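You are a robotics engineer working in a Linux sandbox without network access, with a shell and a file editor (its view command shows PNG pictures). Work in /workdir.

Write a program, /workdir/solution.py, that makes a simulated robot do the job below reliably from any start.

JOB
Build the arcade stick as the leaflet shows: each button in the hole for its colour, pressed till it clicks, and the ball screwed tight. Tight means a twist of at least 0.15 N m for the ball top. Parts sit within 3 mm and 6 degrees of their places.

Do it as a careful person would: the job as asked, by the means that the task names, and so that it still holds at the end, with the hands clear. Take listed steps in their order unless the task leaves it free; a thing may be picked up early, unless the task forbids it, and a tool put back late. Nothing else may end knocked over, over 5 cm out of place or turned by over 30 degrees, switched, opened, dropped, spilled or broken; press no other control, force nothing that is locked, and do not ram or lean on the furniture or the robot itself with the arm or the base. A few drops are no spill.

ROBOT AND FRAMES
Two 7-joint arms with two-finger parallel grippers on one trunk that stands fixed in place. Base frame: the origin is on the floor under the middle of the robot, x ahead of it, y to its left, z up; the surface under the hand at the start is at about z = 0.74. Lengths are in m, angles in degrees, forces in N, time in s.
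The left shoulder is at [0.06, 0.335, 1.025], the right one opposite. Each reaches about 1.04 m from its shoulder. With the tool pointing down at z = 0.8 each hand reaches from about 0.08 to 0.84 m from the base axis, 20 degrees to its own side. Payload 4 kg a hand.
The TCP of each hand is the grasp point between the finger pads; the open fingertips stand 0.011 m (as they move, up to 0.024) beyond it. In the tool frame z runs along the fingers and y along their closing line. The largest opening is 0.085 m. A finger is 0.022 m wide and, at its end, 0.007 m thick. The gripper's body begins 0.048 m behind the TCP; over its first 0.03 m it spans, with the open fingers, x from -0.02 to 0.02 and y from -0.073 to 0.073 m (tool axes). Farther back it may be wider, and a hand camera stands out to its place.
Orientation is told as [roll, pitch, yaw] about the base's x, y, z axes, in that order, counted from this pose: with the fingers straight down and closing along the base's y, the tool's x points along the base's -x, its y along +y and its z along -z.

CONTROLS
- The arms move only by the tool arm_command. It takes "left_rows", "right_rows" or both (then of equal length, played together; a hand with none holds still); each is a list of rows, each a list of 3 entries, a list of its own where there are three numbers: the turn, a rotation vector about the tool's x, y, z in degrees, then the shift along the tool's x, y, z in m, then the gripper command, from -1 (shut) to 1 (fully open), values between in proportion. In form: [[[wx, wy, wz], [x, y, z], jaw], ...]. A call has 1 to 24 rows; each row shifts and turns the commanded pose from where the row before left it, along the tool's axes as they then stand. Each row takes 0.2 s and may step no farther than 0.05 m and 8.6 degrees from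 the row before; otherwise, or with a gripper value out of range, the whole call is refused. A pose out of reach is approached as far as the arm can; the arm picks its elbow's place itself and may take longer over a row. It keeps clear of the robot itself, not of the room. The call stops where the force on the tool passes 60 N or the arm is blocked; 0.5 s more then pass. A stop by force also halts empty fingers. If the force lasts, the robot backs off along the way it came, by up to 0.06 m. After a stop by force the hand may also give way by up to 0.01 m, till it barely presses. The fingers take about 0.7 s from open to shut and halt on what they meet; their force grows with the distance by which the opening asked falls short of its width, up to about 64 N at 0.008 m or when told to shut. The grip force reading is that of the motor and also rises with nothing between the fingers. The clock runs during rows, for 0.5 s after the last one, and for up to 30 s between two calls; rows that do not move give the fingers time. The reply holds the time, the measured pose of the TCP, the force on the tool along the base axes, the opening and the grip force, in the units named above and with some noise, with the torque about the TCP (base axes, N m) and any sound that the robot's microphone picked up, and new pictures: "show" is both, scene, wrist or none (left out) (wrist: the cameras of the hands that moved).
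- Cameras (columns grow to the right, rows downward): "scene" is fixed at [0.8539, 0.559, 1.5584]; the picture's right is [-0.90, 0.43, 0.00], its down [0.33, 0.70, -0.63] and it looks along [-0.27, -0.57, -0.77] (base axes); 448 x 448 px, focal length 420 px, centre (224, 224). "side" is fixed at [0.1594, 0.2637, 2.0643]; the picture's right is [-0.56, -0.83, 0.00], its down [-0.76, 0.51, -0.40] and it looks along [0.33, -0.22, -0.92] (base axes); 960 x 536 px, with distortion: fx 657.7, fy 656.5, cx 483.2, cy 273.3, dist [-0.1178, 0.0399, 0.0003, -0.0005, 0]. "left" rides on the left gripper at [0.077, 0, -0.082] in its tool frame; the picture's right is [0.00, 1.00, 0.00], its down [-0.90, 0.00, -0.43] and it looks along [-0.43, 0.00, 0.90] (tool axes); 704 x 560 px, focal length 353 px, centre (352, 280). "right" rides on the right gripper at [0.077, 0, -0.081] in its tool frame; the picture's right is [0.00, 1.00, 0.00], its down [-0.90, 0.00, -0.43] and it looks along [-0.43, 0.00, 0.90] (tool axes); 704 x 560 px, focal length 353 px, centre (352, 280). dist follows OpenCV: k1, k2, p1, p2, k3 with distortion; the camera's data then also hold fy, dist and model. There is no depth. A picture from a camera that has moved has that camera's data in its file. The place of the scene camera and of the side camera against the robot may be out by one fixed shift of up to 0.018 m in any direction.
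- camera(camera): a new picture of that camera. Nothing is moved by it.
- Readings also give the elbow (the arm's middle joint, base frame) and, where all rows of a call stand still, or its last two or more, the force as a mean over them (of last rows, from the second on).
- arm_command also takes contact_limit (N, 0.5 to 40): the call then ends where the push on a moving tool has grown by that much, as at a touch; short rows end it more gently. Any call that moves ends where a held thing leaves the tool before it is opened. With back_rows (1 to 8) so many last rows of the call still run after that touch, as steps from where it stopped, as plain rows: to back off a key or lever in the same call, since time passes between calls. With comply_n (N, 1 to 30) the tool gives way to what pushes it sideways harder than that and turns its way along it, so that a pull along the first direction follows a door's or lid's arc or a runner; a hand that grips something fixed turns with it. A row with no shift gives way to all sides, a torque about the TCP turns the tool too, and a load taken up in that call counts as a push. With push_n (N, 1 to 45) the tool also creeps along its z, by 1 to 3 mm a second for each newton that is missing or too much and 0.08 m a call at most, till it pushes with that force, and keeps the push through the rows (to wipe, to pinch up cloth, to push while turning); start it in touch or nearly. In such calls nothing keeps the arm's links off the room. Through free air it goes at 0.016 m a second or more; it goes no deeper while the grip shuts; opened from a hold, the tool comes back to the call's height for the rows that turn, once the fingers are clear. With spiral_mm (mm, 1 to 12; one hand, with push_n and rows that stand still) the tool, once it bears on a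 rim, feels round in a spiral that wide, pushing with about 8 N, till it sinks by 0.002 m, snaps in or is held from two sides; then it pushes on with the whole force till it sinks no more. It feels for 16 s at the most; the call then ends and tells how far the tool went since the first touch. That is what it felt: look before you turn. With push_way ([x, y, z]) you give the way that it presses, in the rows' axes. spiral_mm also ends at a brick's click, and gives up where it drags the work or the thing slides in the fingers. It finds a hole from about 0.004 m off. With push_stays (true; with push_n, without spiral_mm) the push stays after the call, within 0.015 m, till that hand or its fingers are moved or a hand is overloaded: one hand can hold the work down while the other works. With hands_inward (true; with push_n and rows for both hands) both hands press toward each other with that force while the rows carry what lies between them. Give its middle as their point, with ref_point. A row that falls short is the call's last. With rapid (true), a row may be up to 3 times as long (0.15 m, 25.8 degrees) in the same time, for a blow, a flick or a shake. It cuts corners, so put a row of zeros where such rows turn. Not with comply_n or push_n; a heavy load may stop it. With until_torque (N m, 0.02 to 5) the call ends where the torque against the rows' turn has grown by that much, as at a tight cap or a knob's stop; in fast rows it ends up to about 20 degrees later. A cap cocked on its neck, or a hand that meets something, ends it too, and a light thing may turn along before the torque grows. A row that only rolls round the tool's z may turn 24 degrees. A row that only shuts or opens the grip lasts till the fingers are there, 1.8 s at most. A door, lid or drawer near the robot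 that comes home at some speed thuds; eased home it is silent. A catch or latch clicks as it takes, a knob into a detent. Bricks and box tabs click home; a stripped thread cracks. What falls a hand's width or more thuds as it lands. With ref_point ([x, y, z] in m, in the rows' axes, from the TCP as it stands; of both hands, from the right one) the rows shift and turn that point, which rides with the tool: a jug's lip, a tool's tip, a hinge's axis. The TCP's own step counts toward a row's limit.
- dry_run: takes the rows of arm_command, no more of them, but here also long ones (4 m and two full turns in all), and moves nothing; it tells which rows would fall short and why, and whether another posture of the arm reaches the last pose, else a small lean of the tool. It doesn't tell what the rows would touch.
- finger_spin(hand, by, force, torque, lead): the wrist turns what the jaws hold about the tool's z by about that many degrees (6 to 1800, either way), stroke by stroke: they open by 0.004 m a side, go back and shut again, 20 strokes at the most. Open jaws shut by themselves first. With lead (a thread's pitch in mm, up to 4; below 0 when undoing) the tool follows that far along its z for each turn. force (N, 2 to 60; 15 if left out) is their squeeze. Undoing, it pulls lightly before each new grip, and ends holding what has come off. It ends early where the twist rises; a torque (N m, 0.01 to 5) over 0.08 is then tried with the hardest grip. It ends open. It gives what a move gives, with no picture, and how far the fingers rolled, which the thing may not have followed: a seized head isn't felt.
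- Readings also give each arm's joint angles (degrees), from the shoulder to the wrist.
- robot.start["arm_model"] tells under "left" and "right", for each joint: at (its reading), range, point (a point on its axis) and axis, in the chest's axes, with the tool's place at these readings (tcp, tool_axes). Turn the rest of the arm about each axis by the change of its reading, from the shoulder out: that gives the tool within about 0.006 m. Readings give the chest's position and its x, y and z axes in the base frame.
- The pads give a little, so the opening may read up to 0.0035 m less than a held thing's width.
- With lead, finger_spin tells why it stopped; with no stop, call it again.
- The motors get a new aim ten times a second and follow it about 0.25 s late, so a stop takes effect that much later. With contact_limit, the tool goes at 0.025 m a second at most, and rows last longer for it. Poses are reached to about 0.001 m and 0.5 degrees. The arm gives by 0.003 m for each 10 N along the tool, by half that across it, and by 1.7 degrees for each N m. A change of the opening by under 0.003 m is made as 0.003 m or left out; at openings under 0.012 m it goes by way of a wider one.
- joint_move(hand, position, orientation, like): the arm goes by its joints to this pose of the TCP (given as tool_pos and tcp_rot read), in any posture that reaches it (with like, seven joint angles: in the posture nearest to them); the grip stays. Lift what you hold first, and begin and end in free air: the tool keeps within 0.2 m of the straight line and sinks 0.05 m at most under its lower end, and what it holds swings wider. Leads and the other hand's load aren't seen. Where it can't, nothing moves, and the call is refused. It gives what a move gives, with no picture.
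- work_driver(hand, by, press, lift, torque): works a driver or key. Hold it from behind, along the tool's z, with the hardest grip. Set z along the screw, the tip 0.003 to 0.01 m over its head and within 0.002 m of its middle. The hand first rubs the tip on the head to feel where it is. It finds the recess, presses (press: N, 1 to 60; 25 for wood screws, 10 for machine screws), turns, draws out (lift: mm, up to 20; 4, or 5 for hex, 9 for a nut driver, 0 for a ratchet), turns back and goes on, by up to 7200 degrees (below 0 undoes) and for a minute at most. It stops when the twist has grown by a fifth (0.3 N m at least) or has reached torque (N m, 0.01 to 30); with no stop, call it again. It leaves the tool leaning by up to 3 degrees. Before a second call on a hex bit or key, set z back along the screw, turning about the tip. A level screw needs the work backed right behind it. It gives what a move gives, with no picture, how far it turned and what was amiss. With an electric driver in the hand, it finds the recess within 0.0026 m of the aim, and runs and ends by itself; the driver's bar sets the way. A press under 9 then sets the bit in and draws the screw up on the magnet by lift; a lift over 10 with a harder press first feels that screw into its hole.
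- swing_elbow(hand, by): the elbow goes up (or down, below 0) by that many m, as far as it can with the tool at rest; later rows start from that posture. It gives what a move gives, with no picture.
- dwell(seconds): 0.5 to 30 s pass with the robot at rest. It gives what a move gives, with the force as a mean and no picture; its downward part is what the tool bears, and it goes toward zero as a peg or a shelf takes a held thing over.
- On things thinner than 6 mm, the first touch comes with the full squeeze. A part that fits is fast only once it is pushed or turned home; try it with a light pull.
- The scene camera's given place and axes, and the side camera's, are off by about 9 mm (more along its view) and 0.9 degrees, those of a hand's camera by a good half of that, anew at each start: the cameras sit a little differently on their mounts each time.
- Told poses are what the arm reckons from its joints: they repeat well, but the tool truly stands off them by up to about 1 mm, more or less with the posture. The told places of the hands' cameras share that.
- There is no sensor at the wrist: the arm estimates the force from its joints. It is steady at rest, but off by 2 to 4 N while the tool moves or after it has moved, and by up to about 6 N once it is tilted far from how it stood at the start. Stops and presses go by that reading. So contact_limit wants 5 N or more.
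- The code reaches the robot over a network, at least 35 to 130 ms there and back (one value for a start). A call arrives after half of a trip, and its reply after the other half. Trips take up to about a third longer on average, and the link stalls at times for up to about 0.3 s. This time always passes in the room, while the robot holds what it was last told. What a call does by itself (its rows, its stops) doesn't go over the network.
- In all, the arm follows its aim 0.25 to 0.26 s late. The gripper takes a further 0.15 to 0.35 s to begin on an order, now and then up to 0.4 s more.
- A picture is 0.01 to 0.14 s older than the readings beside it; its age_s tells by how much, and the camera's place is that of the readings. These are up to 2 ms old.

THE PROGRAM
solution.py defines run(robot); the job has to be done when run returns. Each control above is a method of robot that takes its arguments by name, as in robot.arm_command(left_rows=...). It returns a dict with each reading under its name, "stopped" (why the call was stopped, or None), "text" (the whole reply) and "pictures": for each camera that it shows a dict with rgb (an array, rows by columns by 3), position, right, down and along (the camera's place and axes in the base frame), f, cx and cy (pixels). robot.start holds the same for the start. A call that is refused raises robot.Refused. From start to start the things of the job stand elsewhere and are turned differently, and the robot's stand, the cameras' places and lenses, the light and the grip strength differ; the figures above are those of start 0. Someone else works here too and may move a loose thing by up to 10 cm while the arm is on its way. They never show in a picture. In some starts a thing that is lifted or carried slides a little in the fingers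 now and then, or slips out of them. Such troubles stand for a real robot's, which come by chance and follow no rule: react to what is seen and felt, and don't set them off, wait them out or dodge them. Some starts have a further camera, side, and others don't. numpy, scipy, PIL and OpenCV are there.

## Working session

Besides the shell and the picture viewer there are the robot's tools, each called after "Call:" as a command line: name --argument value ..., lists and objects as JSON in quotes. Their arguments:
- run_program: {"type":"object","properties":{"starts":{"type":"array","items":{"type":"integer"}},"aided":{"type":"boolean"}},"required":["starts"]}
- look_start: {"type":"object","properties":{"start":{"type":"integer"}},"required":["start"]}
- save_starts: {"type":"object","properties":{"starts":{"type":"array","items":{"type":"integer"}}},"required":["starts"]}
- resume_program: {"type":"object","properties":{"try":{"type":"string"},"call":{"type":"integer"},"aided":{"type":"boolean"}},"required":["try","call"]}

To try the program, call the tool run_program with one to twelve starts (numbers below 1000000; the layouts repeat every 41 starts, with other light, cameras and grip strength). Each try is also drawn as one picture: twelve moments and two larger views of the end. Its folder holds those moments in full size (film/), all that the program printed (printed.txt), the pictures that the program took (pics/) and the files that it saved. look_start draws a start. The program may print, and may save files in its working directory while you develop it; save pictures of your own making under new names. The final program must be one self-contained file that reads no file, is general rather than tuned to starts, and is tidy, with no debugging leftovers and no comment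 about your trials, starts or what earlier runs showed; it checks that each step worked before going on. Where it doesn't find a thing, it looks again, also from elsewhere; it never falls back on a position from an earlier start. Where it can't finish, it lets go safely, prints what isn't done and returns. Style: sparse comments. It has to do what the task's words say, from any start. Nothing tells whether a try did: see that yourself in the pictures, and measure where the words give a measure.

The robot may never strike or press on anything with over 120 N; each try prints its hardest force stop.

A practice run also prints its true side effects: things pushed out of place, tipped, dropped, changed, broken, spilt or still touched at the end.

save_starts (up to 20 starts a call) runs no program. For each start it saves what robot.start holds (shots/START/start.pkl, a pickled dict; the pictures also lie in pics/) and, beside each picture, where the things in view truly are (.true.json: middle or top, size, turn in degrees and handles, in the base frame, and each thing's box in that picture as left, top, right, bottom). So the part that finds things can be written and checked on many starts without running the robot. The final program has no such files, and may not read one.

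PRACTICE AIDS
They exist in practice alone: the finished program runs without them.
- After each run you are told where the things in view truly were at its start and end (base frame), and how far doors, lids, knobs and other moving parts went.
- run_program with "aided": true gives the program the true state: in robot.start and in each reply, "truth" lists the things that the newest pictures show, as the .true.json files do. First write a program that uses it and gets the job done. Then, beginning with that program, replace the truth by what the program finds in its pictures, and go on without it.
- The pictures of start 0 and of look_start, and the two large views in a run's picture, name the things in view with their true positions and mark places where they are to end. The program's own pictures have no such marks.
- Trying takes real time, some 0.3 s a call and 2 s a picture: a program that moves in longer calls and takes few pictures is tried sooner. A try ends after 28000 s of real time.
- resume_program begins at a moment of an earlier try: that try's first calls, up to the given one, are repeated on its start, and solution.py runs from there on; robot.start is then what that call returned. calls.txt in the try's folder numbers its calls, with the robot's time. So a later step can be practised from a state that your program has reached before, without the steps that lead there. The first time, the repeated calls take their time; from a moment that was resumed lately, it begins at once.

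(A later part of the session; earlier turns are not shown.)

View /workdir/tmp/end_left.png

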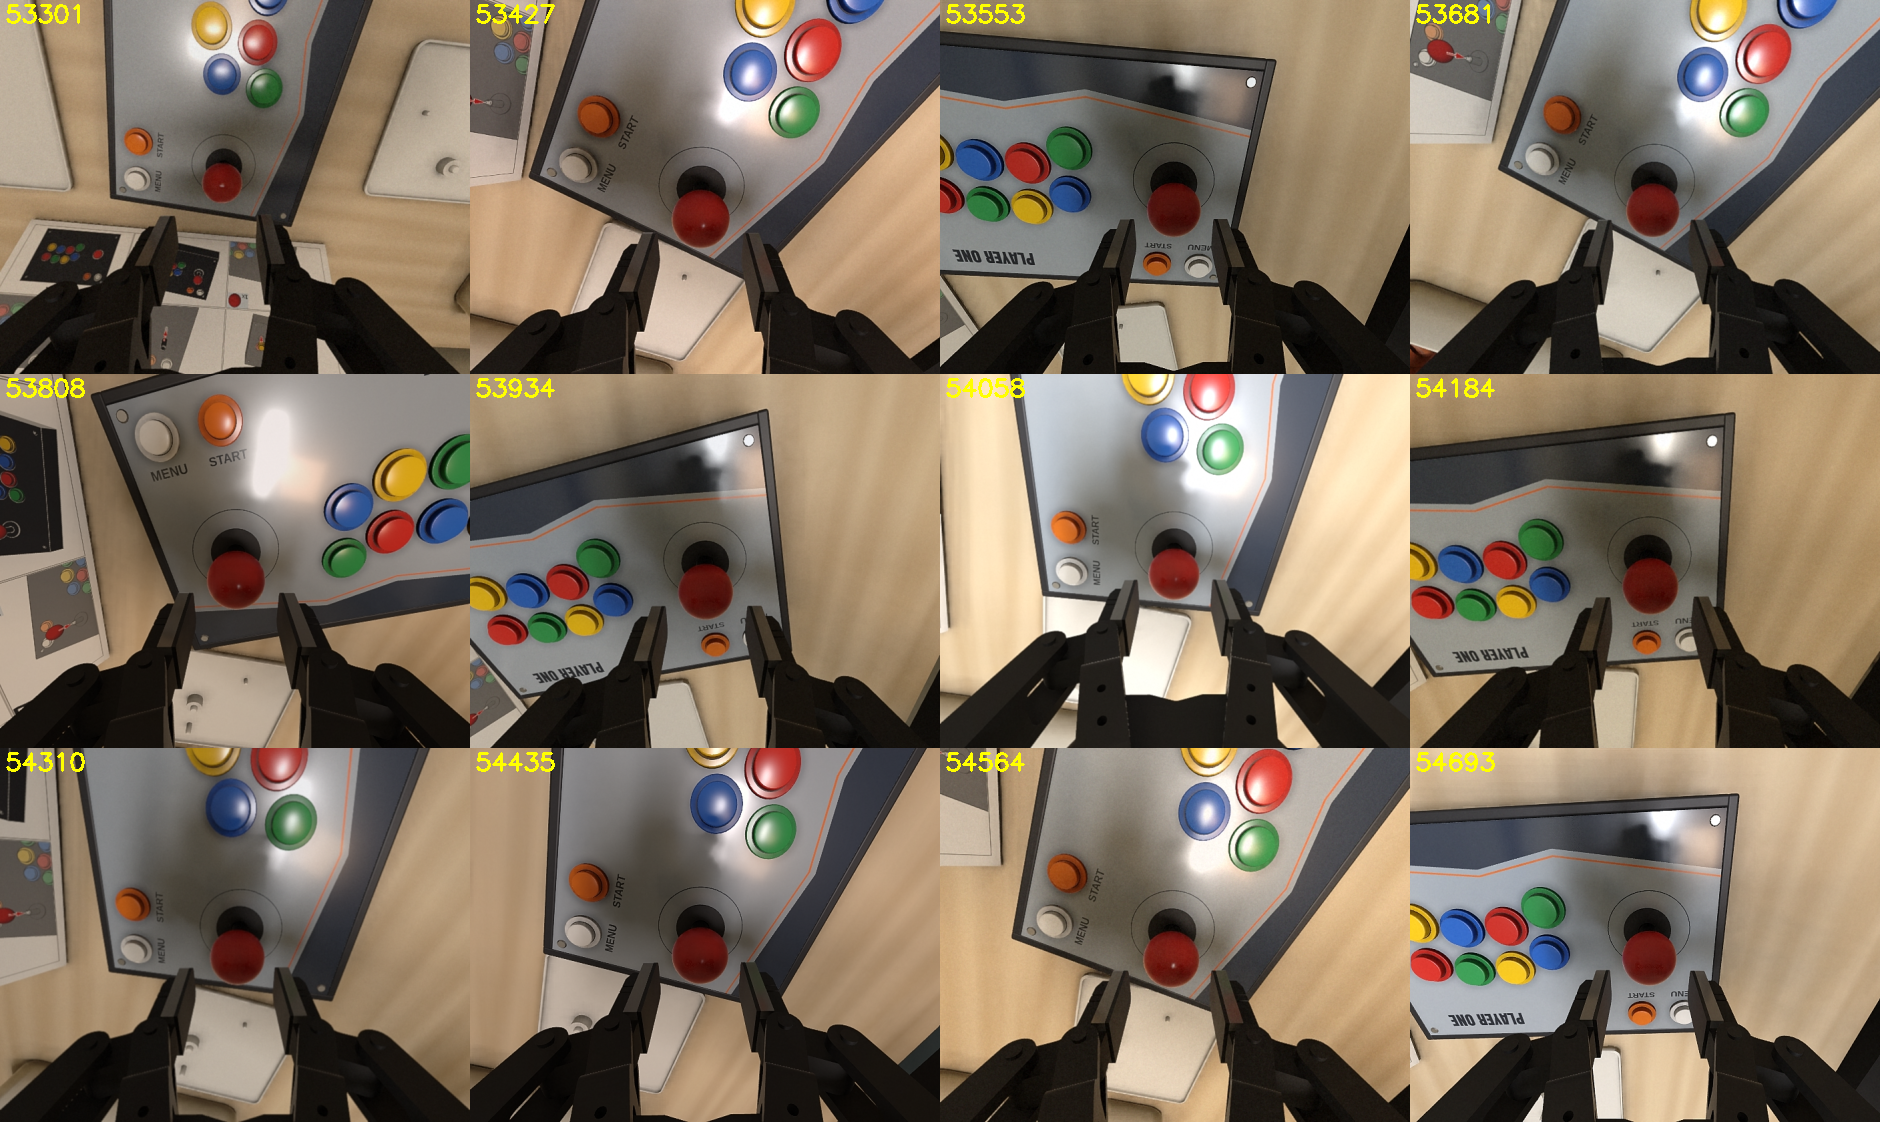

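View /workdir/tmp/end_right.png

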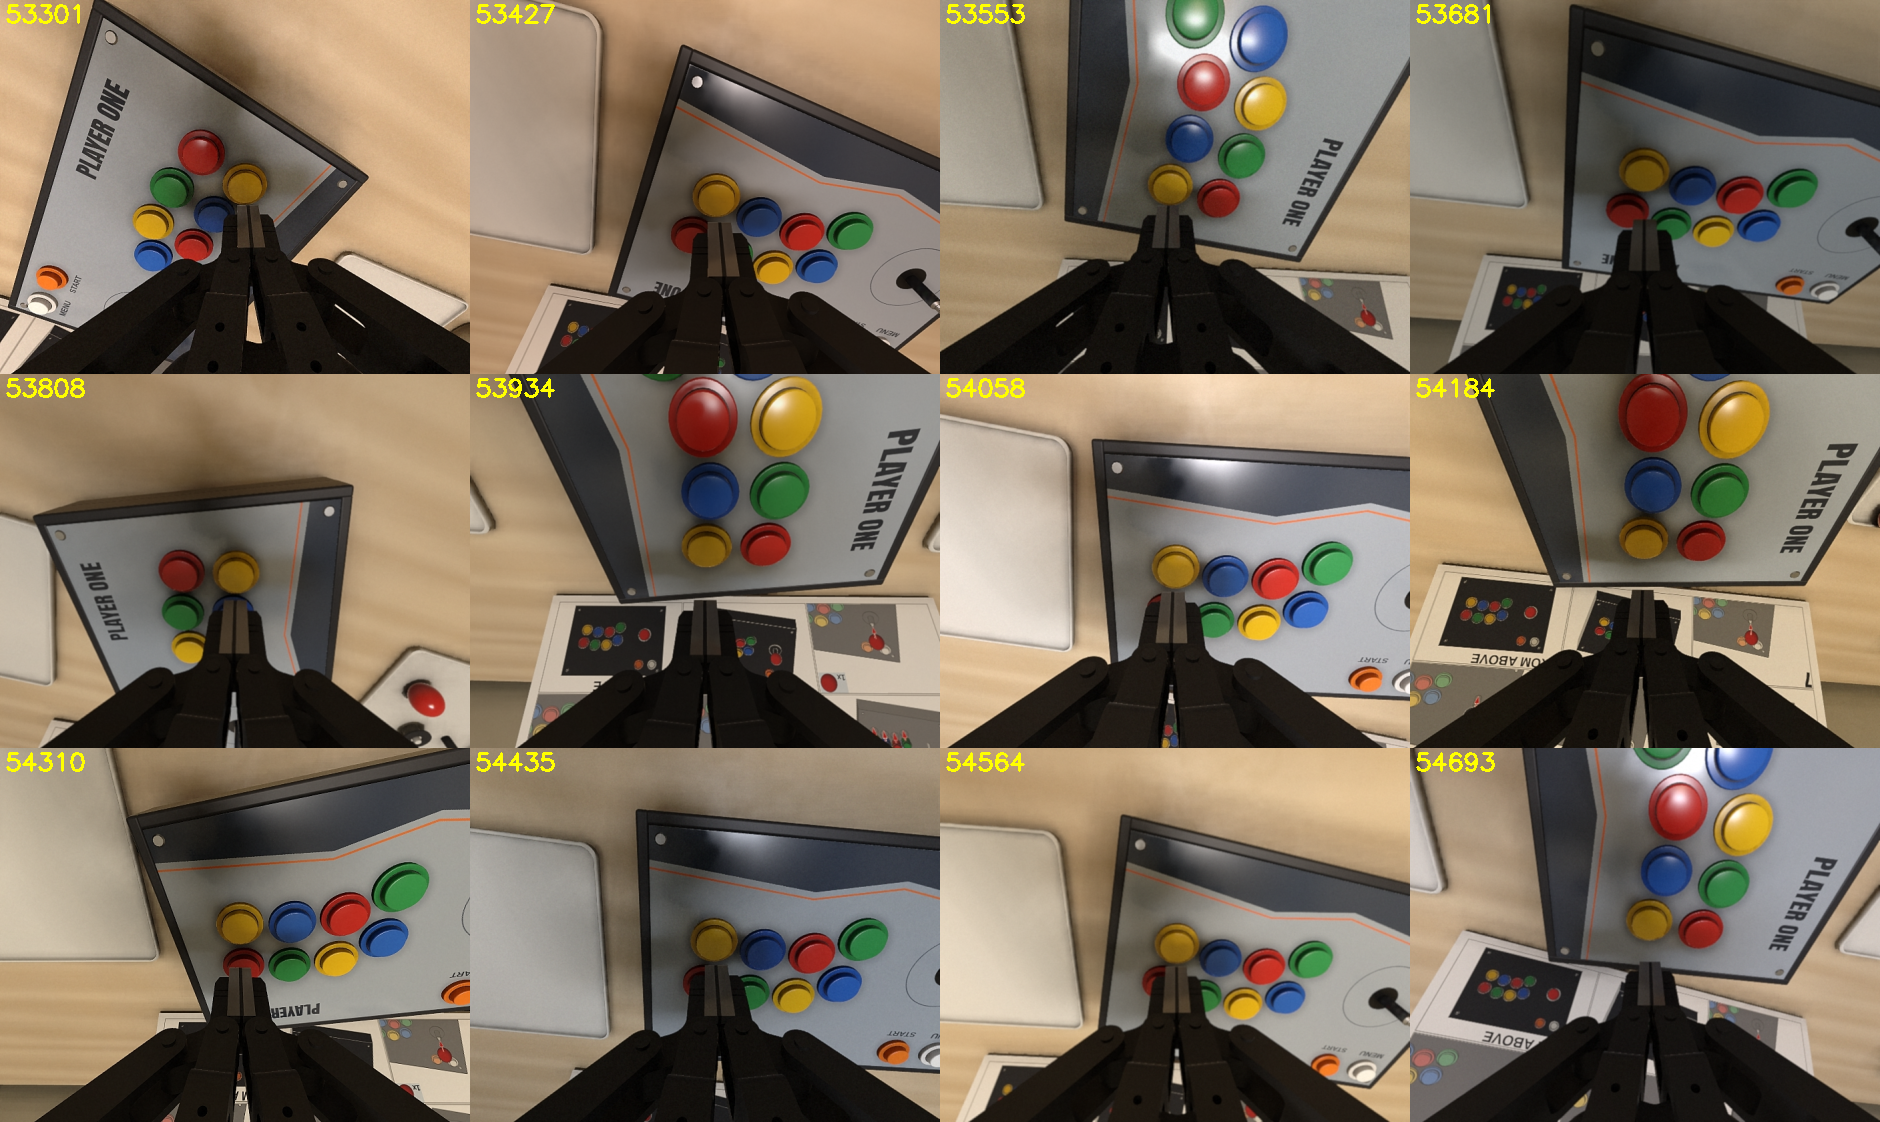

